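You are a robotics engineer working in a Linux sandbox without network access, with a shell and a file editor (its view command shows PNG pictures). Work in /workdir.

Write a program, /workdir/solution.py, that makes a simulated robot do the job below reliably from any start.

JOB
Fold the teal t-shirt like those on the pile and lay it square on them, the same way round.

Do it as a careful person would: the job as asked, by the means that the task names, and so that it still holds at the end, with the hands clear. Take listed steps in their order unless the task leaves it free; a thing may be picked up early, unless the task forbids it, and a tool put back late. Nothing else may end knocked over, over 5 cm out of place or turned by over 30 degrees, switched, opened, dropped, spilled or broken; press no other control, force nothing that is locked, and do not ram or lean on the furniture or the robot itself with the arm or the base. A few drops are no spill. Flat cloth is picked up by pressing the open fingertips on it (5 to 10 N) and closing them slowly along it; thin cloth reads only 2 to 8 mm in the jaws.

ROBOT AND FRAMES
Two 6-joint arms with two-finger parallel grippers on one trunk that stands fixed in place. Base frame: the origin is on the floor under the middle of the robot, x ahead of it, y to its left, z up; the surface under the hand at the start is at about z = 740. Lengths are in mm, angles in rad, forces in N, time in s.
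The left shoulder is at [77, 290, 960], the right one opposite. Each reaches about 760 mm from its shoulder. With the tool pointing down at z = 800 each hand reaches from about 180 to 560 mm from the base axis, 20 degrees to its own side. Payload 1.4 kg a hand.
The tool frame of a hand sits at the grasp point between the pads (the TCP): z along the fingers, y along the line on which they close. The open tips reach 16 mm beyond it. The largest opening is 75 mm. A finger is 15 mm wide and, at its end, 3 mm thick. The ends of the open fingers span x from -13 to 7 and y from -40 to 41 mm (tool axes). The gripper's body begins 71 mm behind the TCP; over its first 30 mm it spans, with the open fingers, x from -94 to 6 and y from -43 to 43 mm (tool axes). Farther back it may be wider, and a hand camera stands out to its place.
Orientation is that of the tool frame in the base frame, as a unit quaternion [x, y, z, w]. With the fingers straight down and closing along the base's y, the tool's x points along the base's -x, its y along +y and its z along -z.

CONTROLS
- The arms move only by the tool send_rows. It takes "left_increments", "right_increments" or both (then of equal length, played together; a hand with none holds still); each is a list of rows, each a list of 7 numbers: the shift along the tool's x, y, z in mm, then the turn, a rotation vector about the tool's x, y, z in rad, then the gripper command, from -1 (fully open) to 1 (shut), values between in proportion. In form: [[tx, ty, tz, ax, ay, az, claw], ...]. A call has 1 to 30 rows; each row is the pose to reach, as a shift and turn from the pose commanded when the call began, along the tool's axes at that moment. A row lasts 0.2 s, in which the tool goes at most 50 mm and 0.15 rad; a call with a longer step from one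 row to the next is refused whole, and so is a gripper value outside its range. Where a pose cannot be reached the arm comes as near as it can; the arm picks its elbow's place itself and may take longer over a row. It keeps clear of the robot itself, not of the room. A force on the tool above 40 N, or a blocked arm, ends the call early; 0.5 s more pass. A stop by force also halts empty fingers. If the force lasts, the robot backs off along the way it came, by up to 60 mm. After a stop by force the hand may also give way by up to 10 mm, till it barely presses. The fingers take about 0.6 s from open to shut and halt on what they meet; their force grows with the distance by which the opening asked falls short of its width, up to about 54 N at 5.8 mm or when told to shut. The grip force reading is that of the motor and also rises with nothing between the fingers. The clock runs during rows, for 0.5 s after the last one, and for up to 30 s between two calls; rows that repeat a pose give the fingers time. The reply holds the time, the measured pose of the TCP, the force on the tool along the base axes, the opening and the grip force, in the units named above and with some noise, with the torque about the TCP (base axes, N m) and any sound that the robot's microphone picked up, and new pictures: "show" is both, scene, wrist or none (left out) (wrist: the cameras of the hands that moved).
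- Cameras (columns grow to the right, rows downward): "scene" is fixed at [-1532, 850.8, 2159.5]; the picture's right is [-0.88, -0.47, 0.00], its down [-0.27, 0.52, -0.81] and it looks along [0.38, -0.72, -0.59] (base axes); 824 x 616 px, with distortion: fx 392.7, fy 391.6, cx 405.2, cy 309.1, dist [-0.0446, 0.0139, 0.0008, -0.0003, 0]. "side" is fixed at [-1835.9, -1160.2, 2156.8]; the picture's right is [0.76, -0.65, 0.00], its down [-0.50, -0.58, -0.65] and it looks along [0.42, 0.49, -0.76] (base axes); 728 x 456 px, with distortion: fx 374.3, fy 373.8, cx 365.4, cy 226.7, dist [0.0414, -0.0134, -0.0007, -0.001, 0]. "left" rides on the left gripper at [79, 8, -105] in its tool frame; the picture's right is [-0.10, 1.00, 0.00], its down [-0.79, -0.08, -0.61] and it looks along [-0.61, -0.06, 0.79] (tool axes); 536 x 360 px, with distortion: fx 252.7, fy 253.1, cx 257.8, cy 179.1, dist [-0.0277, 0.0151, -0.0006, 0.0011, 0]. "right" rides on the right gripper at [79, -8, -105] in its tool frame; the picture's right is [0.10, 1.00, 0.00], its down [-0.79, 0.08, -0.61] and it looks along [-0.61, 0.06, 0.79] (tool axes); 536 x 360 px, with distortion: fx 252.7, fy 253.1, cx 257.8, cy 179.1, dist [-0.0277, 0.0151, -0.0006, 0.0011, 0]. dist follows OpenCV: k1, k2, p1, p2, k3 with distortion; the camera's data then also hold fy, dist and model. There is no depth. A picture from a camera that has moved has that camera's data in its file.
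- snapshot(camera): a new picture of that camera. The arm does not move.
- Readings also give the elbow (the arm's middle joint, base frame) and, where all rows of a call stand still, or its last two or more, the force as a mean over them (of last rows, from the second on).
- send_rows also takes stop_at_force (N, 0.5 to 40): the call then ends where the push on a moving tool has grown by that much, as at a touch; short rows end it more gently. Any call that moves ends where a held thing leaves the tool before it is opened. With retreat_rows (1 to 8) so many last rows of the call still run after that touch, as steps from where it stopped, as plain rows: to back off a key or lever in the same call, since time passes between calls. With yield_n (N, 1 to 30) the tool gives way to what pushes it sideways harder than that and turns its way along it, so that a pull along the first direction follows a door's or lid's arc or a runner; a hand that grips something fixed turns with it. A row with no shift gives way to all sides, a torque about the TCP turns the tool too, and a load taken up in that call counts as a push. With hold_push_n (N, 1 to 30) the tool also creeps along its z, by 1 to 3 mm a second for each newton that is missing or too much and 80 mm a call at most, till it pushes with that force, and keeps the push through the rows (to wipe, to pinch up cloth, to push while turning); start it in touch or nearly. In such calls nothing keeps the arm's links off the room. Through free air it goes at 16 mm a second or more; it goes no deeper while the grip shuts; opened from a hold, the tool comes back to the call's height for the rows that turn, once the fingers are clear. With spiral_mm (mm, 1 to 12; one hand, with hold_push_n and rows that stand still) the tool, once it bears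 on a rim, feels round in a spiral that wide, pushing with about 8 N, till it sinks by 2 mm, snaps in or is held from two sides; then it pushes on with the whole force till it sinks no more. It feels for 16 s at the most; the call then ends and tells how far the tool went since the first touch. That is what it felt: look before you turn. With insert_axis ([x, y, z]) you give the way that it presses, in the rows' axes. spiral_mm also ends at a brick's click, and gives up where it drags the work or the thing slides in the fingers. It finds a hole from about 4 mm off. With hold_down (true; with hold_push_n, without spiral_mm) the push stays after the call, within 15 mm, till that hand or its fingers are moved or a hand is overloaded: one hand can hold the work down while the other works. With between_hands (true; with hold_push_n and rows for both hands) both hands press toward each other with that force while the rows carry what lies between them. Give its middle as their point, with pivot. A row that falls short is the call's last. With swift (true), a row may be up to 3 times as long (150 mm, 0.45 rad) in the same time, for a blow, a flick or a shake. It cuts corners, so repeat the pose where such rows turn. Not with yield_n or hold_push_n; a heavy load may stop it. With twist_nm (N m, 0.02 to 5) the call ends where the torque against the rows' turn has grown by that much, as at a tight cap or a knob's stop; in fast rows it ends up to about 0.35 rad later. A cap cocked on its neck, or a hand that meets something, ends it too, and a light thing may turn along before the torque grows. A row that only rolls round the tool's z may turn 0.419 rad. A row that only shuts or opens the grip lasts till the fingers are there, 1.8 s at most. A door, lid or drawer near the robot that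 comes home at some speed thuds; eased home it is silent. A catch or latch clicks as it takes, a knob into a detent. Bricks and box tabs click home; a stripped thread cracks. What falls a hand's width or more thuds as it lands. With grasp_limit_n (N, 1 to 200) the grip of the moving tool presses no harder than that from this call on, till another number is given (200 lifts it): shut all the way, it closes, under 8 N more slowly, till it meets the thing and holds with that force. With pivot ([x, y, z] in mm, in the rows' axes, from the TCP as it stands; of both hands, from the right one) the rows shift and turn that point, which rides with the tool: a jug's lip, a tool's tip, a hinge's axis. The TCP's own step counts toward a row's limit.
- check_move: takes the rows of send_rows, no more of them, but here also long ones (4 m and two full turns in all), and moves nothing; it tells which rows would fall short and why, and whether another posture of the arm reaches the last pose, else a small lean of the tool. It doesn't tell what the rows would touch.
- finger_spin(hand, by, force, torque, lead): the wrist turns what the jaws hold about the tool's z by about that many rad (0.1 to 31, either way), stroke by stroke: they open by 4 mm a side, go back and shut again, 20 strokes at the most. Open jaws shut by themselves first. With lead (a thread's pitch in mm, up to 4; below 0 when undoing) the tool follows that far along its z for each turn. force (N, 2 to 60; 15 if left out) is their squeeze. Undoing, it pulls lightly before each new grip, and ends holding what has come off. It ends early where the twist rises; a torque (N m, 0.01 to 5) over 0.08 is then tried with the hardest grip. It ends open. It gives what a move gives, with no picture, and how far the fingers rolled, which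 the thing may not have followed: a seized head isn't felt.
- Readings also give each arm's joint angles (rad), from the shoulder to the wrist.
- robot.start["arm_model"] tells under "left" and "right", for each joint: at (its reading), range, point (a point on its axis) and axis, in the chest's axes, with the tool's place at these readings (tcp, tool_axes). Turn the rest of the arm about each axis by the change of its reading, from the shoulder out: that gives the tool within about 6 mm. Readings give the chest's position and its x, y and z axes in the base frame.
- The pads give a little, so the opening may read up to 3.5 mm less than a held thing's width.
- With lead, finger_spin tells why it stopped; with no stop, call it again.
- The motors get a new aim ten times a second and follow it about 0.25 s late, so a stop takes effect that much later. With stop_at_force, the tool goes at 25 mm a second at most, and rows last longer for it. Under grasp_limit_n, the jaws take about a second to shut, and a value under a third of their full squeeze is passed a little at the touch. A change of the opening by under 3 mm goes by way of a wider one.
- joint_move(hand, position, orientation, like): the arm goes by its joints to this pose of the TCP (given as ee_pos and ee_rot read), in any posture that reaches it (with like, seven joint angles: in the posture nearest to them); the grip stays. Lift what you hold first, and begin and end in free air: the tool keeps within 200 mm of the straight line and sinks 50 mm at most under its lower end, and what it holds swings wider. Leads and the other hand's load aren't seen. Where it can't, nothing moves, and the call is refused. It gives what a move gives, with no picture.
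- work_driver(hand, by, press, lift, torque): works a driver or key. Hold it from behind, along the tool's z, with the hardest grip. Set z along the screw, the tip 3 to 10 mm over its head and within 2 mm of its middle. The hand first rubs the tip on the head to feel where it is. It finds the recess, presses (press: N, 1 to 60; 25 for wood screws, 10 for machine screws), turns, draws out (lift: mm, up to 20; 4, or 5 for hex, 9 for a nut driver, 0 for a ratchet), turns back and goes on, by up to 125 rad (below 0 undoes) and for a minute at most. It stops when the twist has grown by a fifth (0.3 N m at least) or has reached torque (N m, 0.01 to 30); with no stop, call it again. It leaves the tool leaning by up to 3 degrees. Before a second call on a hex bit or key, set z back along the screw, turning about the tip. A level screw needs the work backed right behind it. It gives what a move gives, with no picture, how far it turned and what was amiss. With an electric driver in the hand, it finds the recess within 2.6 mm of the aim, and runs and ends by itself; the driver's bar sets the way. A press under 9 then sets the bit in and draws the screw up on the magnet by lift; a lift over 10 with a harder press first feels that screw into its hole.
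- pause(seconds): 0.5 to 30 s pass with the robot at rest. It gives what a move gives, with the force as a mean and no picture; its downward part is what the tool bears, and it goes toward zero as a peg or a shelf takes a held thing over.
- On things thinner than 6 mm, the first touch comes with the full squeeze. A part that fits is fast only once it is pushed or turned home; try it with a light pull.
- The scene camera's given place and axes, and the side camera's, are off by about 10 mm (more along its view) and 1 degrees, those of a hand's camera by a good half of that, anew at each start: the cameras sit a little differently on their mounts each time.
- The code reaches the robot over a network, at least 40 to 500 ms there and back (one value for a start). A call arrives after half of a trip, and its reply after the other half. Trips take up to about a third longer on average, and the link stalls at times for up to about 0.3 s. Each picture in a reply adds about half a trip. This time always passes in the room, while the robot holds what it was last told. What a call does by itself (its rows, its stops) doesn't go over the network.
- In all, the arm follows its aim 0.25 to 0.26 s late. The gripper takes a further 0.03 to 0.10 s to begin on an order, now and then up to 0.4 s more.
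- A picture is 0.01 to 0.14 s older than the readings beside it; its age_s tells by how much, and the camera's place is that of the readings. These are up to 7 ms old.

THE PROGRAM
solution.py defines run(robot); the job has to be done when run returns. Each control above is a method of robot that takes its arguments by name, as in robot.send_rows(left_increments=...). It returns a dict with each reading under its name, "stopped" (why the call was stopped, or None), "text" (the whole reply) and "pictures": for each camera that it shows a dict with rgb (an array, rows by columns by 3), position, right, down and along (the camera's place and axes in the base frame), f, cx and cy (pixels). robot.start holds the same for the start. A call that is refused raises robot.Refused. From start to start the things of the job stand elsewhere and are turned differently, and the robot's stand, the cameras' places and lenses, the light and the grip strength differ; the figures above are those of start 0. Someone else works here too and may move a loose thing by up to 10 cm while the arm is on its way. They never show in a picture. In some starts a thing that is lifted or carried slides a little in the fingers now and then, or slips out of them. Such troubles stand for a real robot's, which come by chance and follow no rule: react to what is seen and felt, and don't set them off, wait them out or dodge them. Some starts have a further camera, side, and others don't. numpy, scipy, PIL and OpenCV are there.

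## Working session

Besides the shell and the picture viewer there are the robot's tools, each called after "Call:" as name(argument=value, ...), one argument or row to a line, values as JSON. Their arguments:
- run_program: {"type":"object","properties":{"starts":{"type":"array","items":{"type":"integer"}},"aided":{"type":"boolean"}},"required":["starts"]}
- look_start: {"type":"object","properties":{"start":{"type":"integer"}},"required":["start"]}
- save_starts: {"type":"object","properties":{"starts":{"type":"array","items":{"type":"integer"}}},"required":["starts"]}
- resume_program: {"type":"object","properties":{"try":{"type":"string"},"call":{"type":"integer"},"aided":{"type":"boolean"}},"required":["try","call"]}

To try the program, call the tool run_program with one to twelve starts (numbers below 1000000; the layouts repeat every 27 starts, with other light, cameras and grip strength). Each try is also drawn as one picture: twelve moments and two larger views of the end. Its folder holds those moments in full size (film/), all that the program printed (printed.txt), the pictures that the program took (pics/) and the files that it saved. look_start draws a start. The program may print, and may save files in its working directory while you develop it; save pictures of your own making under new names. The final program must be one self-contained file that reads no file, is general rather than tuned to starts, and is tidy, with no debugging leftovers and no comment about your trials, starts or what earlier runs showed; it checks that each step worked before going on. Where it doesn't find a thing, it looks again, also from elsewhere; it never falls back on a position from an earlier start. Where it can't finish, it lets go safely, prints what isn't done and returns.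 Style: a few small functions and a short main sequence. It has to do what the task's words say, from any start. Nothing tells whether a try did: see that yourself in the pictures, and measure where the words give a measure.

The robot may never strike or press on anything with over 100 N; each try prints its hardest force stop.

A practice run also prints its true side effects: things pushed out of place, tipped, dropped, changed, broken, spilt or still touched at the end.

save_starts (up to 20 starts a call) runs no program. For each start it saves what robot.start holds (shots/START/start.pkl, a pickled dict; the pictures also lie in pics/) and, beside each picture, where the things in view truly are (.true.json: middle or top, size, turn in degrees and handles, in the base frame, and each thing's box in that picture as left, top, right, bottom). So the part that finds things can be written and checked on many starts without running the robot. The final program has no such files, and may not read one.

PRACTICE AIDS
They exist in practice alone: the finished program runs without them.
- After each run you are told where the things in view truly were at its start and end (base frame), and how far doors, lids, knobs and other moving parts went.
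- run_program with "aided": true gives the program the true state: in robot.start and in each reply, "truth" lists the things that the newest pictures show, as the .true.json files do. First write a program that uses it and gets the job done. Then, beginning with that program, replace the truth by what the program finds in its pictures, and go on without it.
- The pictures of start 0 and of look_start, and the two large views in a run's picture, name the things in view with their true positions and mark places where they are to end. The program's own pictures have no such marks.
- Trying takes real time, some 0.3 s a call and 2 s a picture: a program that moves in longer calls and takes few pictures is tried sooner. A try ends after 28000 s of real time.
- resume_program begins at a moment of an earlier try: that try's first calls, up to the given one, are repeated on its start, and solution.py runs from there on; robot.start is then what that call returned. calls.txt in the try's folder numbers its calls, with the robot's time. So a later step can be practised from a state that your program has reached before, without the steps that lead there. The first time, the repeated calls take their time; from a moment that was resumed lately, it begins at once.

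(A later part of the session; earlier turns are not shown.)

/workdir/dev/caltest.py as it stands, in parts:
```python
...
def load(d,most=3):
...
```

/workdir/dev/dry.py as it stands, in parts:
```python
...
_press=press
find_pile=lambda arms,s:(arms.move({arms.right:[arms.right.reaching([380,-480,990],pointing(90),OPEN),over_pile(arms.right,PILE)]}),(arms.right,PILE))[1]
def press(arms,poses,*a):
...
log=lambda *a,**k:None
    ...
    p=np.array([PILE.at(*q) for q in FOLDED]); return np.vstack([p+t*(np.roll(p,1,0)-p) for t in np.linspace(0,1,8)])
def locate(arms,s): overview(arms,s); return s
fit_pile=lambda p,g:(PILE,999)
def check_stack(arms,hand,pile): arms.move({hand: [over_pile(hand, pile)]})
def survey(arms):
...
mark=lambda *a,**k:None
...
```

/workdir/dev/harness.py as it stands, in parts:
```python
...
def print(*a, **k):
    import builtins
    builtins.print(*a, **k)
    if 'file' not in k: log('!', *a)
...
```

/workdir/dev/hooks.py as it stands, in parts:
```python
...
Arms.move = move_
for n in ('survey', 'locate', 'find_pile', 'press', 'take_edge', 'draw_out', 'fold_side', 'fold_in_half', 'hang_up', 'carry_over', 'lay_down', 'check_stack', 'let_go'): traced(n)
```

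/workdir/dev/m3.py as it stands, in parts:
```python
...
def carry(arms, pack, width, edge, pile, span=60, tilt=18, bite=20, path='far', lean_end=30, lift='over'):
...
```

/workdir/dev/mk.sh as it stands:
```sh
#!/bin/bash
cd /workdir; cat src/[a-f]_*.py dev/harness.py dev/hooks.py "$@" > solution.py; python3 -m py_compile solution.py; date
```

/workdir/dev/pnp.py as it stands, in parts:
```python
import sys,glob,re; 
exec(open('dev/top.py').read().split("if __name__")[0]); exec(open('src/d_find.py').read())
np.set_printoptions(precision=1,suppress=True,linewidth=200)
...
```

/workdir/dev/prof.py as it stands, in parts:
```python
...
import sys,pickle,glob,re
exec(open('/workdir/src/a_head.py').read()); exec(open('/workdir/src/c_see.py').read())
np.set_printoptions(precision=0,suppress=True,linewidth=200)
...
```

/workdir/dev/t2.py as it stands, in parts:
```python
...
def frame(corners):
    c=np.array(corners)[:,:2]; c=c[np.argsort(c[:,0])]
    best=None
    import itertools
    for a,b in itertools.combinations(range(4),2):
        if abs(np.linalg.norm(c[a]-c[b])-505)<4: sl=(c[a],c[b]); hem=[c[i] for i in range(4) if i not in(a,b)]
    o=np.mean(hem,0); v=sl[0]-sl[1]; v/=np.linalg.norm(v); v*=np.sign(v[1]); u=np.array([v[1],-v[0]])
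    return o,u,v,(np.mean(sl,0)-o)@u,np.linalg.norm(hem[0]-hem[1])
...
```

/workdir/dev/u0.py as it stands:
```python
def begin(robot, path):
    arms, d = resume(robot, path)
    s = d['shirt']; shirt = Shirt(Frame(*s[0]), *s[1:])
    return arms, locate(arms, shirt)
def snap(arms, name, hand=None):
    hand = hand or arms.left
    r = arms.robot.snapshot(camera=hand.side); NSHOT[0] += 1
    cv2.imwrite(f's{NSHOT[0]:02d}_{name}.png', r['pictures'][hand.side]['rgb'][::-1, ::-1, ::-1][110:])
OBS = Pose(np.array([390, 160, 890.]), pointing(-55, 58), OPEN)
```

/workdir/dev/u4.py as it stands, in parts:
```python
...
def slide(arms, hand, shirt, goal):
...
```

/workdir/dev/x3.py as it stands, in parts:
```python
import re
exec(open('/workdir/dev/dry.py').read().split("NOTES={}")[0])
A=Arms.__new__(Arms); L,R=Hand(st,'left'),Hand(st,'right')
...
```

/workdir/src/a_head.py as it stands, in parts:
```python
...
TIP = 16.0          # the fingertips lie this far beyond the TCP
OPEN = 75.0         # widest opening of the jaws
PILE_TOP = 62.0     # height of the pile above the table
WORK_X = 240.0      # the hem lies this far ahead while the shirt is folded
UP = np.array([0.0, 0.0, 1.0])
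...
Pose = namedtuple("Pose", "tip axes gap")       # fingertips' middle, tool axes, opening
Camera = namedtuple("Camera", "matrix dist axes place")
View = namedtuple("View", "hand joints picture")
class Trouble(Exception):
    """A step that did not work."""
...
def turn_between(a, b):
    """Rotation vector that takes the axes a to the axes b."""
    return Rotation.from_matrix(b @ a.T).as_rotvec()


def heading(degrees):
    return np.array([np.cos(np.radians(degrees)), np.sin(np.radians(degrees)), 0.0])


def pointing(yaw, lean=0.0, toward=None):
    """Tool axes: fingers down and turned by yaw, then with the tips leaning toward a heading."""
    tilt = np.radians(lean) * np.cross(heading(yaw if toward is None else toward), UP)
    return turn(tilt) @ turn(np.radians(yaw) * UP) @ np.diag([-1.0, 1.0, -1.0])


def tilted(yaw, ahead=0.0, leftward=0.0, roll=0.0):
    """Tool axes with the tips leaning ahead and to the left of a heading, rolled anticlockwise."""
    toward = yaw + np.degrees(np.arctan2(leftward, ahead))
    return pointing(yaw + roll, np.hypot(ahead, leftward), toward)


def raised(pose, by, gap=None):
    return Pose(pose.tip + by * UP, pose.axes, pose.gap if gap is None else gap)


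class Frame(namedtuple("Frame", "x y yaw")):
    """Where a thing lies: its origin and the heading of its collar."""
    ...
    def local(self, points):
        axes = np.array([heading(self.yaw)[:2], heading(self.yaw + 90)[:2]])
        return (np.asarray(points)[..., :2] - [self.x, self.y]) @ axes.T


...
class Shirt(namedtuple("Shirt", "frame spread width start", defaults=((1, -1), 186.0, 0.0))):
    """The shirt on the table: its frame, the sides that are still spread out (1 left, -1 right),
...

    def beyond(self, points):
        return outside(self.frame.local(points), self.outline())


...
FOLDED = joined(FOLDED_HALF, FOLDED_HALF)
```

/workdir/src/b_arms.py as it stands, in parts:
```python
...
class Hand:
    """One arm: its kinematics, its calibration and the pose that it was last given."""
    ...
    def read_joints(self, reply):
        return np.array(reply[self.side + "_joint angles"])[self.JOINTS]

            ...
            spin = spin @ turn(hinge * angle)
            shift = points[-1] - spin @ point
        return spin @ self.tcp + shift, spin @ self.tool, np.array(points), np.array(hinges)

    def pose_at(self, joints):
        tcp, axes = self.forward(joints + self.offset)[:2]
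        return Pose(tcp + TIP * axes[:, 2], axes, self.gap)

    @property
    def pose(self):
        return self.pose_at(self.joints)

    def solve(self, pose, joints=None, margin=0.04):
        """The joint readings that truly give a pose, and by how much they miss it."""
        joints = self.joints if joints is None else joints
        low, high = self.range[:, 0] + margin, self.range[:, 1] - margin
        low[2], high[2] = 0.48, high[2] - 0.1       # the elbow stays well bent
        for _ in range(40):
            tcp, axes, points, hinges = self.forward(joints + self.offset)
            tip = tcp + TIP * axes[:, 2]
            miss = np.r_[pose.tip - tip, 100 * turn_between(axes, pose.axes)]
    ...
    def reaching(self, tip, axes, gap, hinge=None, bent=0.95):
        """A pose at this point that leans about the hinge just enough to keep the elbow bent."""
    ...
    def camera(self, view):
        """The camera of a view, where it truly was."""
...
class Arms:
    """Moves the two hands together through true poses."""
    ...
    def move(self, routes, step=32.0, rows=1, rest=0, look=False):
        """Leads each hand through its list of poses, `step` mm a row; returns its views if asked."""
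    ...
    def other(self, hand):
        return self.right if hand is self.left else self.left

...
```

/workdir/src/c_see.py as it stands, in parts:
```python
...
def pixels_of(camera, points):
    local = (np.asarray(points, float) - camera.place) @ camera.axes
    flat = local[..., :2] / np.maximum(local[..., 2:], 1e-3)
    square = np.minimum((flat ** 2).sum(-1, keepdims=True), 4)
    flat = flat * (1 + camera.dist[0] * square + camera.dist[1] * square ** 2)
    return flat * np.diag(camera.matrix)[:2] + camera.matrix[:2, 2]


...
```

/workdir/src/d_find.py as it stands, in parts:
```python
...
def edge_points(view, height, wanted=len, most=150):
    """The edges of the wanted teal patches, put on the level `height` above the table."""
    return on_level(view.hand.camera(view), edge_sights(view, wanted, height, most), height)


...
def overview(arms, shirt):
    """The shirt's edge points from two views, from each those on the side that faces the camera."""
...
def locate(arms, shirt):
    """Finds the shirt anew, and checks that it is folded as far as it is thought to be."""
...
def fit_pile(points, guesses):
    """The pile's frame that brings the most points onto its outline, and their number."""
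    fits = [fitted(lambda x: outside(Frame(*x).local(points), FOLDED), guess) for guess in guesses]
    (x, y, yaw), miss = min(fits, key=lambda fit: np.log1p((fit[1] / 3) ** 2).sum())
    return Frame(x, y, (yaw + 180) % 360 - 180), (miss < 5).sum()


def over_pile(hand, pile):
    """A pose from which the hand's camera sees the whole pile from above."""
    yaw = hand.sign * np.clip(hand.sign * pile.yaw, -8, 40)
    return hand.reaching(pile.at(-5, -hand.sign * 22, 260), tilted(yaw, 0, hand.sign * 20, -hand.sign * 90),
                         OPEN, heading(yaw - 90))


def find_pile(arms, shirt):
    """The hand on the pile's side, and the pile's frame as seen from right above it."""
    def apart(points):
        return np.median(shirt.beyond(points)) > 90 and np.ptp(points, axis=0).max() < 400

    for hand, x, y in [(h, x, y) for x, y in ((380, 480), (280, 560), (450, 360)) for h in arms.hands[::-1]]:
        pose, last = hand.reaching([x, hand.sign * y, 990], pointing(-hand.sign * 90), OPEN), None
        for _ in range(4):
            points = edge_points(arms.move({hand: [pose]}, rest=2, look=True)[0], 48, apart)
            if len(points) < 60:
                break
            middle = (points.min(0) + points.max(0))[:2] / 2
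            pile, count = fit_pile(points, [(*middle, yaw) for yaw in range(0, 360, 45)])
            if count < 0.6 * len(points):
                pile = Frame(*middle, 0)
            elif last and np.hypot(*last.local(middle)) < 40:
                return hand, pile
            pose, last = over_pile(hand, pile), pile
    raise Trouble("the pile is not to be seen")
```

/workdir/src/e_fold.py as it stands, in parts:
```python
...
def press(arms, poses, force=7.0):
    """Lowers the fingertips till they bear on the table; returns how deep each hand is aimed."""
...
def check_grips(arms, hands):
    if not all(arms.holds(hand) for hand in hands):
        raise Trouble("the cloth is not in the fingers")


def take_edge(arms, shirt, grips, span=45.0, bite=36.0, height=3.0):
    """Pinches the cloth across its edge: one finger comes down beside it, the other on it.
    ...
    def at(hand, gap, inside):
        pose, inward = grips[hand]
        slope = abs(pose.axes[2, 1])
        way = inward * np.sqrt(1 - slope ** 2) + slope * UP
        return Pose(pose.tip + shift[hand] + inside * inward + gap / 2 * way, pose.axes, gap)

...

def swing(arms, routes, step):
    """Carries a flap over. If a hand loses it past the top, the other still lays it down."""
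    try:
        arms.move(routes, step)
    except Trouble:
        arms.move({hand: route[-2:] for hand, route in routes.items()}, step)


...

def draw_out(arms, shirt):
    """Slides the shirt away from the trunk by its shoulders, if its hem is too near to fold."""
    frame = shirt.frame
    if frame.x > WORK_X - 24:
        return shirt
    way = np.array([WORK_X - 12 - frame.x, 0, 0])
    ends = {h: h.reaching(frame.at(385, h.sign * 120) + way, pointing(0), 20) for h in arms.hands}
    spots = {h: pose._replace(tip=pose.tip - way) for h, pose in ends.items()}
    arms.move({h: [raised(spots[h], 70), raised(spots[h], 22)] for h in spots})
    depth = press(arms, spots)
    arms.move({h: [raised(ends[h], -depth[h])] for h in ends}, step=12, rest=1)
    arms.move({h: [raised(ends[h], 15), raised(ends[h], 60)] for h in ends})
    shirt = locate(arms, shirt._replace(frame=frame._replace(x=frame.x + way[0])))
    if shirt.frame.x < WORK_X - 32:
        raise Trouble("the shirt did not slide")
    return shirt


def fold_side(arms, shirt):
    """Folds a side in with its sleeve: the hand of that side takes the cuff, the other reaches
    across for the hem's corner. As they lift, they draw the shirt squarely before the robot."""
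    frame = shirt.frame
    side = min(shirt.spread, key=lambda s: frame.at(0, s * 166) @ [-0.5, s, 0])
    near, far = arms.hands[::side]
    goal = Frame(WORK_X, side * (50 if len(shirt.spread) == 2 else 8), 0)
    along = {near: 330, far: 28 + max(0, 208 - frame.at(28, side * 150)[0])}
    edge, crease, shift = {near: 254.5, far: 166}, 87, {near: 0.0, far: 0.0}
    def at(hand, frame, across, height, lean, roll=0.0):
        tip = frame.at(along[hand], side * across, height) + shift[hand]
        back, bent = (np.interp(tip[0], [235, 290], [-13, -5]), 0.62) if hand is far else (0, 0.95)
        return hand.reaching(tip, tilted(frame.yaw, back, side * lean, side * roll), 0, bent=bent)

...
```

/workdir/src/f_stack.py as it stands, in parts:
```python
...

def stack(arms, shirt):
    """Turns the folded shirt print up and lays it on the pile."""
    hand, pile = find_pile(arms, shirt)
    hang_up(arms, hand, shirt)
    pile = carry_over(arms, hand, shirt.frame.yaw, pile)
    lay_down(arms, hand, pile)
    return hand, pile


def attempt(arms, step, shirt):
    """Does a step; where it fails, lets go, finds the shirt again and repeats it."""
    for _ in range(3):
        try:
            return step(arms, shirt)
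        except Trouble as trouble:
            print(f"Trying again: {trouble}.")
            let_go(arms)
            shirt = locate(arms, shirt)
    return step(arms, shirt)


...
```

View /workdir/dev/s.png

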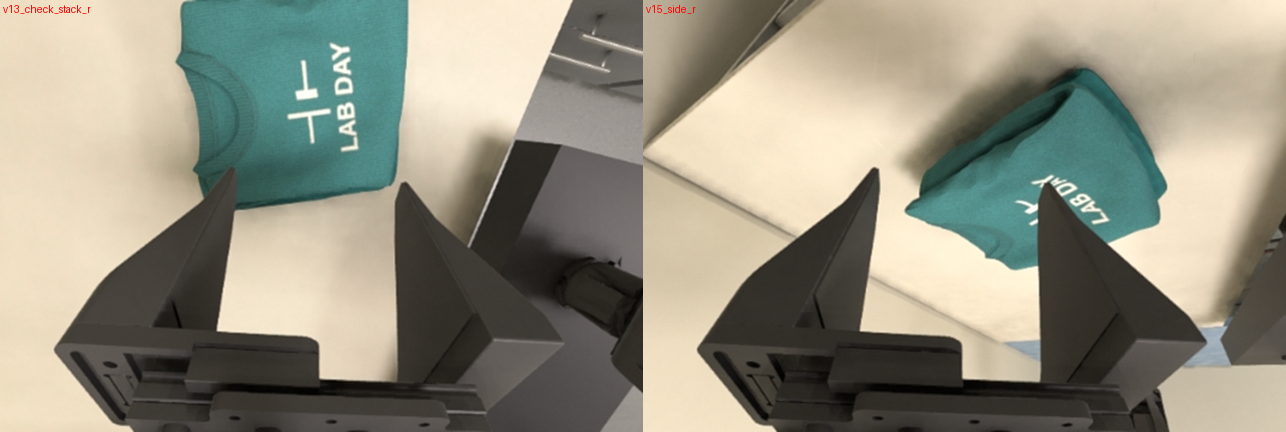

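```bash
cd /workdir; cp src/f_stack.py dev/old_f_stack.py; cp src/e_fold.py dev/old_e_fold.py; cat > /tmp/q.py <<'E'
import pickle,glob,sys
sys.argv=sys.argv[:1]
exec(''.join(open(f).read() for f in sorted(glob.glob('/workdir/src/[a-f]_*.py'))))
np.set_printoptions(precision=2,suppress=True)
st=pickle.load(open('/workdir/shots/0/start.pkl','rb')); R=Hand(st,'right')
piles=[(400,-393,18),(470,-345,-13),(355,-412,-32),(299,-431,8),(291,-315,-10),(437,-433,22),(433,-467,-17),(410,-397,27),(274,-312,-4),(439,-332,24),(370,-400,0),(370,-520,0),(370,-280,0)]
j0=R.read_joints(st); v0=View(R,j0,st['pictures']['right']); c0=R.camera(v0); p0=R.pose_at(j0)
def cam(pose):
    T=pose.axes@p0.axes.T; return Camera(c0.matrix,c0.dist,T@c0.axes,pose.tip+T@(c0.place-p0.tip))
def over(hand,pile,off,h,lean):
    tip=pile.at(-5,-hand.sign*off,h); way=tip-hand.points[0]
    most=hand.sign*np.degrees(np.arctan2(way[1],way[0]))-12
    yaw=hand.sign*max(hand.sign*pile.yaw,most)
    return hand.reaching(tip,tilted(yaw,0,hand.sign*lean,-hand.sign*90),OPEN,heading(yaw-90)),yaw
for off,h,lean in ((22,260,20),(5,270,20),(-10,270,10),(-30,280,0),(30,280,30)):
    print(off,h,lean); out=[]
    for p in piles:
        pile=Frame(*p)
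        try: pose,yaw=over(R,pile,off,h,lean)
        except Trouble: out.append('X'); continue
        j=R.solve(pose,R.zero)[0]; u=[pixels_of(cam(pose),[pile.at(*q,z) for q in FOLDED]) for z in (48,95)]
        out.append(f"{yaw-pile.yaw:.0f}|{u[0][:,1].min():.0f}-{u[0][:,1].max():.0f},{u[1][:,1].min():.0f}-{u[1][:,1].max():.0f}|j{j[5]:.1f},{j[3]:.1f}")
    print('  ',*out)
E
python3 /tmp/q.py
```

```text
22 260 20
   -19|19-185,6-197|j-1.5,1.4 0|30-182,19-193|j-1.1,1.4 0|28-179,16-190|j-0.9,1.4 -21|16-187,2-199|j-1.4,1.4 0|28-179,16-190|j-0.9,1.4 -27|11-191,-4-204|j-1.5,1.4 0|26-176,14-187|j-1.4,1.4 -28|10-192,-5-204|j-1.5,1.4 0|28-179,16-190|j-0.9,1.4 -14|24-182,12-193|j-1.5,1.4 -2|25-171,13-181|j-1.4,1.4 -21|17-187,3-199|j-1.5,1.4 0|26-176,14-187|j-1.1,1.4
5 270 20
   -21|34-195,23-207|j-1.5,1.4 0|46-191,38-203|j-1.1,1.4 0|46-189,37-201|j-1.0,1.4 -24|30-197,19-210|j-1.4,1.4 0|46-189,37-201|j-0.9,1.4 -29|27-200,15-213|j-1.5,1.4 0|43-185,34-197|j-1.4,1.5 -30|25-200,13-213|j-1.5,1.4 0|46-189,37-201|j-1.0,1.4 -17|39-192,29-204|j-1.5,1.4 -5|47-182,39-193|j-1.4,1.4 -23|32-196,21-209|j-1.5,1.4 0|44-187,35-198|j-1.1,1.4
-10 270 10
   -23|6-176,-1-191|j-1.6,1.4 0|20-171,15-186|j-1.3,1.4 0|18-168,13-183|j-1.1,1.4 -27|1-178,-6-193|j-1.5,1.4 0|18-168,13-183|j-1.2,1.4 -31|-2-180,-11-195|j-1.6,1.4 0|18-168,13-183|j-1.5,1.4 -32|-3-180,-12-196|j-1.6,1.4 0|19-170,14-184|j-1.2,1.4 -19|12-173,6-188|j-1.6,1.4 -8|26-165,23-179|j-1.5,1.4 -25|4-177,-3-192|j-1.6,1.4 0|17-166,12-181|j-1.3,1.4
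-30 280 0
   -26|-17-157,-19-173|j-1.7,1.4 0|-1-153,-0-170|j-1.4,1.4 0|-3-149,-2-166|j-1.3,1.4 -30|-24-158,-27-175|j-1.6,1.4 0|-2-151,-1-168|j-1.4,1.4 -33|-26-160,-29-177|j-1.7,1.4 0|-1-153,-0-170|j-1.7,1.4 -34|-29-160,-32-177|j-1.7,1.4 0|-1-153,-0-170|j-1.5,1.4 -21|-10-154,-11-170|j-1.7,1.4 -11|5-147,7-163|j-1.7,1.4 -27|-19-158,-21-174|j-1.7,1.4 0|-3-149,-2-166|j-1.5,1.4
30 280 30
   -17|56-204,43-211|j-1.4,1.4 0|68-203,56-210|j-0.9,1.4 0|68-204,56-212|j-0.7,1.4 -20|54-206,40-214|j-1.2,1.4 0|68-207,54-215|j-0.5,1.4 -27|50-210,35-219|j-1.4,1.4 0|64-197,52-204|j-1.2,1.4 -27|49-211,35-220|j-1.4,1.4 0|68-207,54-215|j-0.6,1.4 -13|60-200,47-207|j-1.4,1.4 -1|61-192,48-199|j-1.3,1.4 -20|54-206,40-214|j-1.4,1.4 0|66-200,55-208|j-0.9,1.4
```

```bash
cd /workdir; python3 - <<'E'
p='src/d_find.py'; s=open(p).read()
a=s.index('def over_pile')
s=s[:a]+'''def over_pile(hand, pile):
    """A pose from which the hand's camera sees the whole pile from above."""
    tip = pile.at(-5, -hand.sign * 5, 270)
    way = tip - hand.points[0]
    yaw = hand.sign * np.clip(hand.sign * pile.yaw, hand.sign * np.degrees(np.arctan2(way[1], way[0])) - 20, 45)
    return hand.reaching(tip, tilted(yaw, 0, hand.sign * 20, -hand.sign * 90), OPEN, heading(yaw - 90))


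def find_pile(arms, shirt):
    """The hand on the pile's side, and the pile's frame as seen from right above it."""
    def apart(points):
        return np.median(shirt.beyond(points)) > 70 and np.ptp(points, axis=0).max() < 400

    for hand, y in [(hand, y) for y in (390, 520, 270) for hand in arms.hands[::-1]]:
        pile = Frame(380, hand.sign * y, 0)
        for look in range(4):
            view = arms.move({hand: [over_pile(hand, pile)]}, rest=2, look=True)[0]
            points = edge_points(view, 48, apart)
            if len(points) < 60:
                break
            middle, last = (points.min(0) + points.max(0))[:2] / 2, pile
            pile, count = fit_pile(points, [(*middle, yaw) for yaw in range(0, 360, 45)])
            if count < 0.6 * len(points):
                pile = Frame(*middle, 0)
            elif look and np.hypot(*last.local(middle)) < 40:
                return hand, pile
    raise Trouble("the pile is not to be seen")
'''
open(p,'w').write(s)

p='src/e_fold.py'; s=open(p).read()
a=s.index('def draw_out'); b=s.index('def fold_side')
s=s[:a]+'''def draw_out(arms, shirt):
    """Slides the shirt away from the trunk by its shoulders, if its hem is too near to fold."""
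    if shirt.frame.x > WORK_X - 24:
        return shirt
    way = np.array([WORK_X - 12 - shirt.frame.x, 0, 0])
    ends = {h: h.reaching(shirt.frame.at(385, h.sign * 120) + way, pointing(0), 20) for h in arms.hands}
    shirt = slide(arms, shirt, {h: (end._replace(tip=end.tip - way), end) for h, end in ends.items()})
    if shirt.frame.x < WORK_X - 32:
        raise Trouble("the shirt did not slide")
    return shirt


'''+s[b:]
s=s.replace('''def swing(arms''','''def slide(arms, shirt, strokes):
    """Presses on the shirt and pushes it over the table, each hand from its first pose to its second."""
    arms.move({h: [raised(start, 70), raised(start, 22)] for h, (start, _) in strokes.items()})
    depth = press(arms, {h: start for h, (start, _) in strokes.items()})
    arms.move({h: [raised(end, -depth[h])] for h, (_, end) in strokes.items()}, step=14, rest=1)
    arms.move({h: [raised(end, 20), raised(end, 65)] for h, (_, end) in strokes.items()})
    x, y, _ = np.mean([end.tip - start.tip for start, end in strokes.values()], axis=0)
    return locate(arms, shirt._replace(frame=Frame(*np.add(shirt.frame, [x, y, 0]))))


def swing(arms''')
open(p,'w').write(s)

p='src/a_head.py'; s=open(p).read()
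s=s.replace('''    def beyond(self, points):''','''    @property
    def middle(self):
        return Frame(*self.frame.at((self.start + 445) / 2, 0)[:2], self.frame.yaw)

    def beyond(self, points):''')
open(p,'w').write(s)

p='src/f_stack.py'; s=open(p).read()
a=s.index('def check_stack'); b=s.index('def stack('); c=s.index('def attempt')
s='''

def bring_near(arms, shirt, hand, pile):
    """Slides the folded shirt to where the hand on the pile's side reaches across it."""
    goal = Frame(np.clip(pile.x, 345, 390), hand.sign * 60, 0)
    for _ in range(3):
        way = goal.at(0, 0) - shirt.middle.at(0, 0)
        if np.linalg.norm(way) < 30:
            return shirt
        spot, yaw = shirt.middle.at(-40, 0, 12), shirt.frame.yaw
        shirt = slide(arms, shirt, {hand: [hand.reaching(tip, pointing(yaw), 60, heading(yaw - 90))
                                           for tip in (spot, spot + 1.08 * way)]})
    raise Trouble("the folded shirt did not slide")


def stand_by(hand):
    return Pose(np.array([400, hand.sign * 330, 920.0]), pointing(0), OPEN)


def lay_on_pile(arms, shirt, hand, pile):
    """Takes the side of the folded shirt that is farther from the pile, turns the shirt over like a
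    page and draws it up onto the pile. Its other side stays down, so that no flap falls open."""
    middle, half = shirt.middle, shirt.width / 2
    ahead = np.interp(middle.x, [345, 400], [10, 20])

    def at(frame, onward, height, lean, gap=0.0):
        return hand.reaching(frame.at(0, hand.sign * onward, height),
                             tilted(frame.yaw, ahead, -hand.sign * lean), gap, heading(frame.yaw), 0.8)

    edge, tall, end = at(middle, -half, 0, -5), shirt.width + 8, half - 42
    arms.move({hand: [raised(edge, 130, 65)], arms.other(hand): [stand_by(arms.other(hand))]})
    take_edge(arms, shirt, {hand: (edge, heading(middle.yaw + hand.sign * 90))}, 65, 25, 10)
    arms.move({hand: [at(middle, 28 - half, 25, -5)]}, step=20)
    check_grips(arms, [hand])
    arms.move({hand: [at(middle, 45 - half, 90, 0), at(middle, 65 - half, 150, 0), at(middle, 80 - half, tall, 5),
                      at(middle, 110 - half, tall, 10), at(pile, -190, tall - 25, 15), at(pile, -140, 160, 20)]},
              step=28, look=True)
    check_grips(arms, [hand])
    hand.taken_at = None
    arms.move({hand: [at(pile, -70, 160, 20), at(pile, -20, 145, 25), at(pile, end - 20, PILE_TOP + 50, 25),
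                      at(pile, end, PILE_TOP + 18, 25)]}, step=20)
    arms.move({hand: [raised(hand.pose, 2, 30)]}, rows=3)
    arms.move({hand: [at(pile, end + 25, PILE_TOP + 42, 25, 30), at(pile, end + 25, PILE_TOP + 100, 10, 30)]}, step=14)
    return pile


'''+s[a:b]+'''def stack(arms, shirt):
    """Turns the folded shirt print up and lays it on the pile."""
    hand, pile = find_pile(arms, shirt)
    return hand, lay_on_pile(arms, bring_near(arms, shirt, hand, pile), hand, pile)


'''+s[c:]
open(p,'w').write(s)

p='dev/hooks.py'; s=open(p).read()
s=s.replace("'hang_up', 'carry_over', 'lay_down',","'slide', 'lay_on_pile',")
open(p,'w').write(s)
p='dev/dry.py'; s=open(p).read()
s=s.replace("arms.right.reaching([380,-480,990],pointing(90),OPEN),","over_pile(arms.right,Frame(380,-390,0)),")
s=s.replace("def locate(arms,s): overview(arms,s); return s","""def locate(arms,s):
    if not s.spread: s=s._replace(width=195,frame=s.frame._replace(x=min(s.frame.x,222)) if s.start>100 else s.frame)
    overview(arms,s); return s""")
open(p,'w').write(s)
E
cat > dev/t14.py <<'E'
_stack=stack
def stack(arms, shirt):
    if not os.path.exists('mark_pack.pkl'): mark(arms,'pack',shirt=[tuple(shirt.frame),*shirt[1:]])
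    return _stack(arms,shirt)
def stand_by(hand): return Pose(np.array([400, 230, 900.]), pointing(-85, 58), OPEN)
_mv=Arms.move
def move2(self, routes, *a, **k):
    r=_mv(self, routes, *a, **k)
    if sys._getframe(1).f_code.co_name=='lay_on_pile' and self.right.gap==0 and self.right.pose.tip[2]>800: snap(self,'carry')
    return r
move2.__code__=move2.__code__.replace(co_name='move_')
Arms.move=move2
_check=check_stack
def check_stack(arms,hand,pile):
    try: _check(arms,hand,pile)
    finally: snap(arms,'end')
E
E=1 python3 dev/dry.py | sed 's/^.*r(\([0-9-]*,[0-9-]*\))\([+-][0-9]\)/\1 \2 /' | sed 's/ [a-z]*:\(fold_side\|overview\|take_edge\|press\|draw_out\):[0-9]*=[0-9.]*//g' | cut -c1-220
```

```text
376,8 +5 0 [199.  70.  -6.] [ 400. -393.   18.]  elbow:slide:591=0.87 apart:slide:588=114 elbow:slide:588=0.88 apart:slide:590=141
363,8 +5 1 [246.  38.   2.] [ 378. -379.   20.]  apart:slide:588=114 elbow:slide:588=0.88 apart:slide:590=141
373,8 +5 2 [181.  44.  -7.] [ 387. -470.    6.]  elbow:slide:591=0.88 apart:slide:588=114 elbow:slide:588=0.88 apart:slide:590=141
376,8 +5 3 [250.  86.   6.] [ 459. -346.  -14.]  apart:slide:588=114 elbow:slide:588=0.88 apart:slide:590=141
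328,8 +5 4 [189.  48.  -3.] [ 342. -377.    4.]  apart:slide:588=114 elbow:slide:588=0.88 apart:slide:590=140
350,8 +5 5 [208.  62.  -1.] [ 366. -410.  -26.]  elbow:slide:591=0.86 apart:slide:588=114 elbow:slide:588=0.88 apart:slide:590=140
328,8 +5 6 [173.  48.   3.] [ 333. -413.  -21.]  elbow:slide:591=0.87 apart:slide:588=114 elbow:slide:588=0.88 apart:slide:590=140
328,8 +5 7 [216.  52.   3.] [ 343. -419.   18.]  elbow:slide:591=0.86 apart:slide:588=114 elbow:slide:588=0.88 apart:slide:590=140
328,8 +5 8 [185.  22.   2.] [ 315. -420.  -10.]  elbow:slide:591=0.88 apart:slide:588=114 elbow:slide:588=0.88 apart:slide:590=140
376,8 +5 9 [242. 104.  -2.] [ 450. -330.    4.]  apart:slide:588=114 elbow:slide:588=0.88 apart:slide:590=141
328,8 +5 10 [198.  86.   1.] [ 329. -372.  -24.]  elbow:slide:591=0.86 apart:slide:588=114 elbow:slide:588=0.88 apart:slide:590=140
345,8 +5 11 [191.  87.  -2.] [ 361. -405.    1.]  apart:slide:588=114 elbow:slide:588=0.88 apart:slide:590=140
376,8 +5 12 [215.   1.  19.] [ 407. -407.    5.]  elbow:slide:591=0.9 apart:slide:588=114 elbow:slide:588=0.88 apart:slide:590=141
339,8 +5 13 [188.  24.   9.] [ 355. -415.  -32.]  elbow:slide:591=0.88 apart:slide:588=114 elbow:slide:588=0.88 apart:slide:590=140
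358,8 +5 14 [187.  76.  -3.] [ 373. -398.   -2.]  elbow:slide:591=0.89 apart:slide:588=114 elbow:slide:588=0.88 apart:slide:590=141
328,8 +5 15 [202.  54.  -4.] [ 299. -431.    8.]  apart:slide:588=114 elbow:slide:588=0.88 apart:slide:590=140
369,8 +5 16 [256. 118.   1.] [ 383. -320.  -12.]  apart:slide:588=114 elbow:slide:588=0.88 apart:slide:590=141
356,8 +5 17 [212.  44.   3.] [ 371. -382.   24.]  apart:slide:588=114 elbow:slide:588=0.88 apart:slide:590=140
328,8 +5 18 [166.  34.   1.] [ 316. -399.  -12.]  apart:slide:588=114 elbow:slide:588=0.88 apart:slide:590=140
328,8 +5 19 [210.  52.  19.] [ 284. -314.  -13.]  apart:slide:588=114 elbow:slide:588=0.88 apart:slide:590=140
376,8 +5 20 [254. 145. -16.] [ 443. -431.   22.]  apart:slide:588=114 elbow:slide:588=0.88 apart:slide:590=141 elbow:lay_on_pile:741=0.86 elbow:lay_on_pile:743=0.85 elbow:lay_on_pile:744=0.82 elbow:check_stack:51=0.82
376,9 +5 21 [226. -35.   7.] [ 441. -473.  -17.]  elbow:slide:588=0.81 apart:slide:588=123 apart:slide:590=142
376,8 +5 22 [194.  50.  -2.] [ 410. -397.   27.]  elbow:slide:591=0.86 apart:slide:588=114 elbow:slide:588=0.88 apart:slide:590=141
328,8 +5 23 [202.  84.  12.] [ 271. -313.   -3.]  elbow:slide:591=0.84 apart:slide:588=114 elbow:slide:588=0.88 apart:slide:590=140
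376,8 +5 24 [260. 190.  -8.] [ 442. -328.   24.]  apart:slide:588=114 elbow:slide:588=0.88 apart:slide:590=141
329,8 +5 25 [204.  20.   0.] [ 346. -409.   -5.]  elbow:slide:591=0.88 apart:slide:588=114 elbow:slide:588=0.88 apart:slide:590=140
357,8 +5 26 [261. 222. -15.] [ 372. -325.   -1.]  apart:slide:588=114 elbow:slide:588=0.88 apart:slide:590=141
```

```bash
cd /workdir; python3 - <<'E'
p='src/f_stack.py'; s=open(p).read()
a=s.index('def stand_by'); b=s.index('def lay_on_pile'); s=s[:a]+s[b:]
open(p,'w').write(s)
p='src/e_fold.py'; s=open(p).read()
s=s.replace('''def slide(arms''','''def stand_by(hand):
    return Pose(np.array([380, hand.sign * 300, 920.0]), pointing(0), OPEN)


def slide(arms''')
s=s.replace('''    arms.move({h: [raised(start, 70), raised(start, 22)] for h, (start, _) in strokes.items()})
''','''    arms.move({h: [raised(strokes[h][0], 90) if h in strokes else stand_by(h)] for h in arms.hands})
    arms.move({h: [raised(start, 22)] for h, (start, _) in strokes.items()})
''')
open(p,'w').write(s)
E
E=1 python3 dev/dry.py | sed 's/^.*r(\([0-9-]*,[0-9-]*\))\([+-][0-9]\)/\1 \2 /' | grep -E 'apart:(slide|lay)|miss|reach' | cut -c1-220 | head
cat > dev/u5.py <<'E'
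import re
def main(robot):
    arms=Arms(robot); L,R=arms.hands
    arms.move({L:[stand_by(L)],R:[Pose(np.array([420,-150,920.]),pointing(0),45)]})
    P=[]
    def mv(self,routes,*a,**k):
        P.extend(routes.get(R,[]))
    Arms.move=mv; Arms.push=lambda s,h:7; Arms.holds=lambda s,h:True; Hand.pose=property(lambda h:P[-1])
    globals().update(edge_shift=lambda *a:np.zeros(3),locate=lambda a,s:s)
    def te(arms,shirt,grips,span,bite,height):
        p,w=grips[R]; P.append(Pose(p.tip+(span/2-9)*w-8*UP,p.axes,span))
    globals()['take_edge']=te
    for pile in [(274,-312,-4),(284,-314,-13),(299,-431,8),(316,-399,-12),(372,-325,-1),(433,-467,-17),(437,-433,22),(439,-332,24),(470,-345,-13),(355,-412,-32),(410,-397,27),(343,-419,18)]:
      for dx,dy in ((-15,20),(20,20)):
        P.clear(); pile=Frame(*pile); s=Shirt(Frame(222,0,0),(),200,219)
        s=bring_near(arms,s,R,pile)
        s=s._replace(frame=Frame(np.clip(pile.x,345,390)-332+dx,-60+dy,0))
        try: lay_on_pile(arms,s,R,pile)
        except Trouble as t: log('TR',pile,t); continue
        tcp,ax=R.sent; rows=[[*(ax.T@(q.tip-TIP*q.axes[:,2]-tcp)).tolist(),*(ax.T@turn_between(ax,q.axes)).tolist(),0.0] for q in P]
        t=robot.check_move(right_increments=rows)['text']
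        log('CHK',tuple(pile),dx,len(rows),[(int(r),P[int(r)-1].tip.round().tolist(),w[:60]) for r,w in re.findall(r'row (\d+)([^;]*;[^;]*)',t)][:4] or t[:80])
E
dev/mk.sh dev/u5.py
```

```text
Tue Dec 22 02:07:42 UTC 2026
```

Call:
run_program(
  starts=[0],
  aided=true,
)

```text
start 0: the program ran to its end; ended at 11 s after 25 calls; force stops 0; side effects: none; picture: runs/029_start0/film.png
truly, at the start (base frame, mm): teal t-shirt middle [437.0, 44.0, 742.0]; folded teal t-shirt middle [410.0, -393.0, 792.0], turned -72.0 degrees; folded teal t-shirt middle [421.0, -392.0, 771.0], turned -71.0 degrees; folded teal t-shirt middle [413.0, -387.0, 750.0], turned -73.0 degrees
truly, at the end (base frame, mm): teal t-shirt middle [437.0, 44.0, 742.0]; folded teal t-shirt middle [410.0, -393.0, 792.0], turned -72.0 degrees; folded teal t-shirt middle [421.0, -392.0, 771.0], turned -71.0 degrees; folded teal t-shirt middle [413.0, -387.0, 750.0], turned -73.0 degrees
```

```bash
cd /workdir; R=$(ls -d runs/* | tail -1); grep -E '^(CHK|TR)|Error' $R/log.txt | cut -c1-330
```

```text
CHK (274, -312, -4) -15 22 every row is in reach
CHK (274, -312, -4) 20 22 every row is in reach
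CHK (284, -314, -13) -15 22 every row is in reach
CHK (284, -314, -13) 20 22 every row is in reach
CHK (299, -431, 8) -15 22 every row is in reach
CHK (299, -431, 8) 20 22 every row is in reach
CHK (316, -399, -12) -15 22 every row is in reach
CHK (316, -399, -12) 20 22 every row is in reach
CHK (372, -325, -1) -15 22 every row is in reach
CHK (372, -325, -1) 20 22 every row is in reach
CHK (433, -467, -17) -15 22 every row is in reach
CHK (433, -467, -17) 20 22 every row is in reach
CHK (437, -433, 22) -15 22 every row is in reach
CHK (437, -433, 22) 20 22 every row is in reach
CHK (439, -332, 24) -15 22 every row is in reach
CHK (439, -332, 24) 20 22 every row is in reach
CHK (470, -345, -13) -15 22 every row is in reach
CHK (470, -345, -13) 20 22 every row is in reach
CHK (355, -412, -32) -15 22 every row is in reach
CHK (355, -412, -32) 20 22 every row is in reach
CHK (410, -397, 27) -15 22 every row is in reach
CHK (410, -397, 27) 20 22 every row is in reach
CHK (343, -419, 18) -15 22 every row is in reach
CHK (343, -419, 18) 20 22 every row is in reach
```

```bash
cd /workdir; dev/mk.sh dev/u0.py dev/t14.py
```

```text
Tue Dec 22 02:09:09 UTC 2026
```

Call:
run_program(
  starts=[21,3,13,22,24,23,19,20,15,5,7,16],
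  aided=true,
)

```text
start 21: the program ran to its end; ended at 205 s after 81 calls; force stops 0; side effects: none; picture: runs/030_start21/film.png
truly, at the start (base frame, mm): teal t-shirt middle [464.0, -8.0, 742.0]; folded teal t-shirt middle [451.0, -473.0, 792.0], turned -107.0 degrees; folded teal t-shirt middle [459.0, -481.0, 771.0], turned -106.0 degrees; folded teal t-shirt middle [454.0, -472.0, 750.0], turned -109.0 degrees
truly, at the end (base frame, mm): teal t-shirt middle [442.0, -467.0, 815.0]; folded teal t-shirt middle [451.0, -473.0, 792.0], turned -107.0 degrees; folded teal t-shirt middle [459.0, -481.0, 771.0], turned -106.0 degrees; folded teal t-shirt middle [454.0, -472.0, 750.0], turned -109.0 degrees

start 3: the program ran to its end; ended at 177 s after 74 calls; force stops 0; side effects: none; picture: runs/030_start3/film.png
truly, at the start (base frame, mm): teal t-shirt middle [488.0, 110.0, 742.0]; folded teal t-shirt middle [469.0, -346.0, 792.0], turned -104.0 degrees; folded teal t-shirt middle [478.0, -356.0, 771.0], turned -103.0 degrees; folded teal t-shirt middle [473.0, -347.0, 750.0], turned -105.0 degrees
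truly, at the end (base frame, mm): teal t-shirt middle [457.0, -322.0, 805.0]; folded teal t-shirt middle [469.0, -346.0, 792.0], turned -104.0 degrees; folded teal t-shirt middle [478.0, -356.0, 771.0], turned -103.0 degrees; folded teal t-shirt middle [473.0, -347.0, 750.0], turned -105.0 degrees

start 13: the program ran to its end; ended at 189 s after 81 calls; force stops 0; side effects: none; picture: runs/030_start13/film.png
truly, at the start (base frame, mm): teal t-shirt middle [424.0, 61.0, 742.0]; folded teal t-shirt middle [365.0, -415.0, 792.0], turned -122.0 degrees; folded teal t-shirt middle [370.0, -418.0, 771.0], turned -121.0 degrees; folded teal t-shirt middle [367.0, -410.0, 750.0], turned -124.0 degrees
truly, at the end (base frame, mm): teal t-shirt middle [357.0, -397.0, 803.0]; folded teal t-shirt middle [365.0, -415.0, 792.0], turned -122.0 degrees; folded teal t-shirt middle [370.0, -418.0, 771.0], turned -121.0 degrees; folded teal t-shirt middle [367.0, -410.0, 750.0], turned -124.0 degrees

start 22: the program ran to its end; ended at 193 s after 86 calls; force stops 0; side effects: none; picture: runs/030_start22/film.png
truly, at the start (base frame, mm): teal t-shirt middle [433.0, 41.0, 742.0]; folded teal t-shirt middle [420.0, -397.0, 792.0], turned -63.0 degrees; folded teal t-shirt middle [429.0, -398.0, 771.0], turned -62.0 degrees; folded teal t-shirt middle [422.0, -396.0, 750.0], turned -64.0 degrees
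truly, at the end (base frame, mm): teal t-shirt middle [416.0, -409.0, 814.0]; folded teal t-shirt middle [420.0, -397.0, 792.0], turned -63.0 degrees; folded teal t-shirt middle [429.0, -398.0, 771.0], turned -62.0 degrees; folded teal t-shirt middle [422.0, -396.0, 750.0], turned -64.0 degrees

start 24: the program ran to its end; ended at 207 s after 88 calls; force stops 0; side effects: none; picture: runs/030_start24/film.png
truly, at the start (base frame, mm): teal t-shirt middle [497.0, 159.0, 742.0]; folded teal t-shirt middle [452.0, -328.0, 792.0], turned -66.0 degrees; folded teal t-shirt middle [462.0, -330.0, 771.0], turned -65.0 degrees; folded teal t-shirt middle [455.0, -326.0, 750.0], turned -67.0 degrees
truly, at the end (base frame, mm): teal t-shirt middle [442.0, -309.0, 807.0]; folded teal t-shirt middle [454.0, -332.0, 792.0], turned -66.0 degrees; folded teal t-shirt middle [462.0, -330.0, 771.0], turned -65.0 degrees; folded teal t-shirt middle [455.0, -326.0, 750.0], turned -67.0 degrees
Not done: the shirt is folded but does not lie square on the pile (the shirt hangs over the pile's edge).

start 23: the program ran to its end; ended at 204 s after 90 calls; force stops 0; side effects: lw tee is still touched; picture: runs/030_start23/film.png
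truly, at the start (base frame, mm): teal t-shirt middle [437.0, 130.0, 742.0]; folded teal t-shirt middle [281.0, -313.0, 792.0], turned -93.0 degrees; folded teal t-shirt middle [292.0, -317.0, 771.0], turned -92.0 degrees; folded teal t-shirt middle [286.0, -313.0, 750.0], turned -95.0 degrees
truly, at the end (base frame, mm): teal t-shirt middle [275.0, -284.0, 807.0]; folded teal t-shirt middle [281.0, -314.0, 792.0], turned -93.0 degrees; folded teal t-shirt middle [292.0, -317.0, 771.0], turned -92.0 degrees; folded teal t-shirt middle [286.0, -313.0, 750.0], turned -95.0 degrees
Not done: the shirt is folded but does not lie square on the pile (the shirt hangs over the pile's edge).

start 19: the program ran to its end; ended at 302 s after 148 calls; force stops 2, the hardest at 40 N; side effects: none; picture: runs/030_start19/film.png
truly, at the start (base frame, mm): teal t-shirt middle [438.0, 126.0, 742.0]; folded teal t-shirt middle [294.0, -314.0, 792.0], turned -103.0 degrees; folded teal t-shirt middle [303.0, -325.0, 771.0], turned -102.0 degrees; folded teal t-shirt middle [298.0, -316.0, 750.0], turned -104.0 degrees
truly, at the end (base frame, mm): teal t-shirt middle [464.0, -5.0, 748.0]; folded teal t-shirt middle [294.0, -314.0, 792.0], turned -103.0 degrees; folded teal t-shirt middle [303.0, -325.0, 771.0], turned -102.0 degrees; folded teal t-shirt middle [298.0, -316.0, 750.0], turned -104.0 degrees
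Trying again: the fingers did not find the table.
Trying again: stopped in row 3 (right hand): the force on the tool passed its limit at 40 N (the readings are from after the stop); the commanded pose is now the measured one.
Trying again: stopped in row 3 (right hand): the force on the tool passed its limit at 40 N (the readings are from after the stop); the commanded pose is now the measured one.
Trying again: the cloth is not in the fingers.
Trying again: the cloth is not in the fingers.
Trying again: the cloth is not in the fingers.
Not done: the shirt is not folded and not on the pile (the cloth is not in the fingers).

start 20: the program ran to its end; ended at 166 s after 73 calls; force stops 0; side effects: none; picture: runs/030_start20/film.png
truly, at the start (base frame, mm): teal t-shirt middle [485.0, 80.0, 742.0]; folded teal t-shirt middle [453.0, -431.0, 792.0], turned -68.0 degrees; folded teal t-shirt middle [463.0, -432.0, 771.0], turned -67.0 degrees; folded teal t-shirt middle [456.0, -428.0, 750.0], turned -69.0 degrees
truly, at the end (base frame, mm): teal t-shirt middle [436.0, -434.0, 812.0]; folded teal t-shirt middle [453.0, -432.0, 792.0], turned -67.0 degrees; folded teal t-shirt middle [463.0, -432.0, 771.0], turned -67.0 degrees; folded teal t-shirt middle [456.0, -428.0, 750.0], turned -69.0 degrees

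start 15: the program ran to its end; ended at 181 s after 81 calls; force stops 0; side effects: none; picture: runs/030_start15/film.png
truly, at the start (base frame, mm): teal t-shirt middle [441.0, 37.0, 742.0]; folded teal t-shirt middle [309.0, -431.0, 792.0], turned -82.0 degrees; folded teal t-shirt middle [321.0, -426.0, 771.0], turned -81.0 degrees; folded teal t-shirt middle [315.0, -422.0, 750.0], turned -83.0 degrees
truly, at the end (base frame, mm): teal t-shirt middle [299.0, -431.0, 812.0]; folded teal t-shirt middle [309.0, -431.0, 792.0], turned -82.0 degrees; folded teal t-shirt middle [321.0, -426.0, 771.0], turned -81.0 degrees; folded teal t-shirt middle [315.0, -422.0, 750.0], turned -83.0 degrees

start 5: the program ran to its end; ended at 117 s after 47 calls; force stops 0; side effects: none; picture: runs/030_start5/film.png
truly, at the start (base frame, mm): teal t-shirt middle [447.0, 59.0, 742.0]; folded teal t-shirt middle [376.0, -410.0, 792.0], turned -116.0 degrees; folded teal t-shirt middle [383.0, -413.0, 771.0], turned -115.0 degrees; folded teal t-shirt middle [379.0, -404.0, 750.0], turned -117.0 degrees
truly, at the end (base frame, mm): teal t-shirt middle [467.0, 58.0, 742.0]; folded teal t-shirt middle [376.0, -410.0, 792.0], turned -116.0 degrees; folded teal t-shirt middle [383.0, -413.0, 771.0], turned -115.0 degrees; folded teal t-shirt middle [379.0, -404.0, 750.0], turned -117.0 degrees
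Trying again: the cloth's edge is not under the hand.
Trying again: the cloth's edge is not under the hand.
Trying again: the cloth's edge is not under the hand.
Not done: the shirt is not folded and not on the pile (the cloth's edge is not under the hand).

start 7: the program ran to its end; ended at 193 s after 89 calls; force stops 0; side effects: none; picture: runs/030_start7/film.png
truly, at the start (base frame, mm): teal t-shirt middle [455.0, 62.0, 742.0]; folded teal t-shirt middle [353.0, -419.0, 792.0], turned -72.0 degrees; folded teal t-shirt middle [364.0, -417.0, 771.0], turned -71.0 degrees; folded teal t-shirt middle [357.0, -412.0, 750.0], turned -74.0 degrees
truly, at the end (base frame, mm): teal t-shirt middle [341.0, -403.0, 803.0]; folded teal t-shirt middle [353.0, -420.0, 792.0], turned -72.0 degrees; folded teal t-shirt middle [364.0, -417.0, 771.0], turned -71.0 degrees; folded teal t-shirt middle [357.0, -412.0, 750.0], turned -74.0 degrees
Not done: the shirt is folded but does not lie square on the pile (the shirt hangs over the pile's edge).

start 16: the program ran to its end; ended at 175 s after 71 calls; force stops 0; side effects: none; picture: runs/030_start16/film.png
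truly, at the start (base frame, mm): teal t-shirt middle [496.0, 123.0, 742.0]; folded teal t-shirt middle [393.0, -320.0, 792.0], turned -102.0 degrees; folded teal t-shirt middle [402.0, -331.0, 771.0], turned -101.0 degrees; folded teal t-shirt middle [397.0, -322.0, 750.0], turned -104.0 degrees
truly, at the end (base frame, mm): teal t-shirt middle [389.0, -306.0, 806.0]; folded teal t-shirt middle [393.0, -327.0, 792.0], turned -100.0 degrees; folded teal t-shirt middle [402.0, -331.0, 771.0], turned -101.0 degrees; folded teal t-shirt middle [397.0, -323.0, 750.0], turned -104.0 degrees
```

```bash
cd /workdir; cat > dev/ends.py <<'E'
# measures of the end state: ends.py runs/0xx_start*
import sys,re,numpy as np,glob,json
for r in sys.argv[1:]:
    k=int(r.split('start')[1])%27; L=open(r+'/log.txt').read()
    T=[t for f in glob.glob(f'/workdir/shots/{k}/**/*.true.json',recursive=True) for j in [json.load(open(f))] for t in (j if isinstance(j,list) else j.get('things',[])) if t['name'].startswith('folded')]
    p=max(T,key=lambda t:t['centre'][2]); a=np.radians(p['yaw']+90); A=np.array([[np.cos(a),np.sin(a)],[-np.sin(a),np.cos(a)]])
    m=re.findall(r"truth (\{.*\})",L); w=re.findall(r"< locate \['\[(.*?)\]', \[\], ([\d.]+), ([\d.]+)",L)
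    if not m or 'check_stack' not in L: print(r[5:],'-'); continue
    t=eval(m[-1]); c=(np.array(t['corners'])[:,:2]-p['centre'][:2])@A.T; z=np.array(t['corners'])[:,2]; o=np.argsort(np.arctan2(c[:,1],c[:,0])); c,z=c[o],z[o]
    d=c[1]+c[2]-c[0]-c[3]; e=c[2]+c[3]-c[0]-c[1]
    print(r[5:],'pileyaw',p['yaw']+90,'w',w[-1][1],'ctr',(A@(np.array(t['centre'][:2])-p['centre'][:2])).round(),t['centre'][2],'corners',*[f'({x:.0f},{y:.0f},{h-802:.0f})' for (x,y),h in zip(c,z)],'yaw %.0f/%.0f'%(np.degrees(np.arctan2(d[1],d[0])),np.degrees(np.arctan2(-e[0],e[1]))),'top',t['top_z']-802)
E
python3 dev/ends.py runs/030_*; python3 - <<'E'
import cv2,glob,numpy as np
rows=[]
for k in (21,22,20,15,3,13,24,23,7,16):
    R=f'/workdir/runs/030_start{k}'
    c=sorted(glob.glob(R+'/s*carry.png')); e=sorted(glob.glob(R+'/s*end.png')); v=sorted(glob.glob(R+'/v*check_stack*.png'))
    a=[cv2.imread(c[0])[10:230,140:400],cv2.imread(e[-1])[10:230,140:400],cv2.imread(v[-1])[10:230,130:390]]
    a=np.hstack(a); cv2.putText(a,str(k),(3,20),0,0.7,(0,0,255),2); rows.append(a)
cv2.imwrite('/workdir/dev/s.png',(255*(np.vstack([np.hstack(rows[i:i+2]) for i in range(0,10,2)])/255)**0.7).astype(np.uint8))
E
```

```text
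030_start13 pileyaw -32.0 w 208.6 ctr [-16.  11.] 803.0 corners (-111,-74,40) (63,-131,-48) (119,79,6) (-47,197,-54) yaw -27/-14 top 55.0
030_start15 pileyaw 8.0 w 205.9 ctr [-10.   1.] 812.0 corners (-114,-80,20) (74,-107,36) (108,102,-42) (-92,106,8) yaw -5/-8 top 40.0
030_start16 pileyaw -12.0 w 194.5 ctr [-7. 13.] 806.0 corners (-101,-91,30) (88,-102,9) (107,103,-35) (-90,106,-3) yaw -2/-4 top 42.0
030_start19 -
030_start20 pileyaw 22.0 w 186.4 ctr [-17.   4.] 812.0 corners (-102,-87,15) (96,-71,9) (103,110,-58) (-111,92,13) yaw 5/1 top 49.0
030_start21 pileyaw -17.0 w 177.6 ctr [-10.   3.] 815.0 corners (-108,-77,31) (64,-102,14) (112,108,5) (-86,103,10) yaw -3/-10 top 52.0
030_start22 pileyaw 27.0 w 191.2 ctr [-9. -9.] 814.0 corners (-96,-97,28) (81,-106,-8) (116,87,-16) (-93,88,13) yaw -2/-6 top 52.0
030_start23 pileyaw -3.0 w 206.1 ctr [-7. 29.] 807.0 corners (-118,-48,15) (61,-101,7) (109,102,-34) (-38,142,2) yaw -16/-18 top 42.0
030_start24 pileyaw 24.0 w 201.2 ctr [-1. 21.] 807.0 corners (-107,-74,18) (80,-107,7) (63,167,-49) (-12,151,-20) yaw -4/-9 top 47.0
030_start3 pileyaw -14.0 w 201.7 ctr [-17.  20.] 805.0 corners (-91,-84,43) (77,-103,0) (111,95,-29) (-94,170,-32) yaw -14/-4 top 59.0
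030_start5 -
030_start7 pileyaw 18.0 w 194.7 ctr [-6. 19.] 803.0 corners (-102,-88,17) (83,-102,11) (63,142,-50) (-82,111,-5) yaw 3/-0 top 42.0
```

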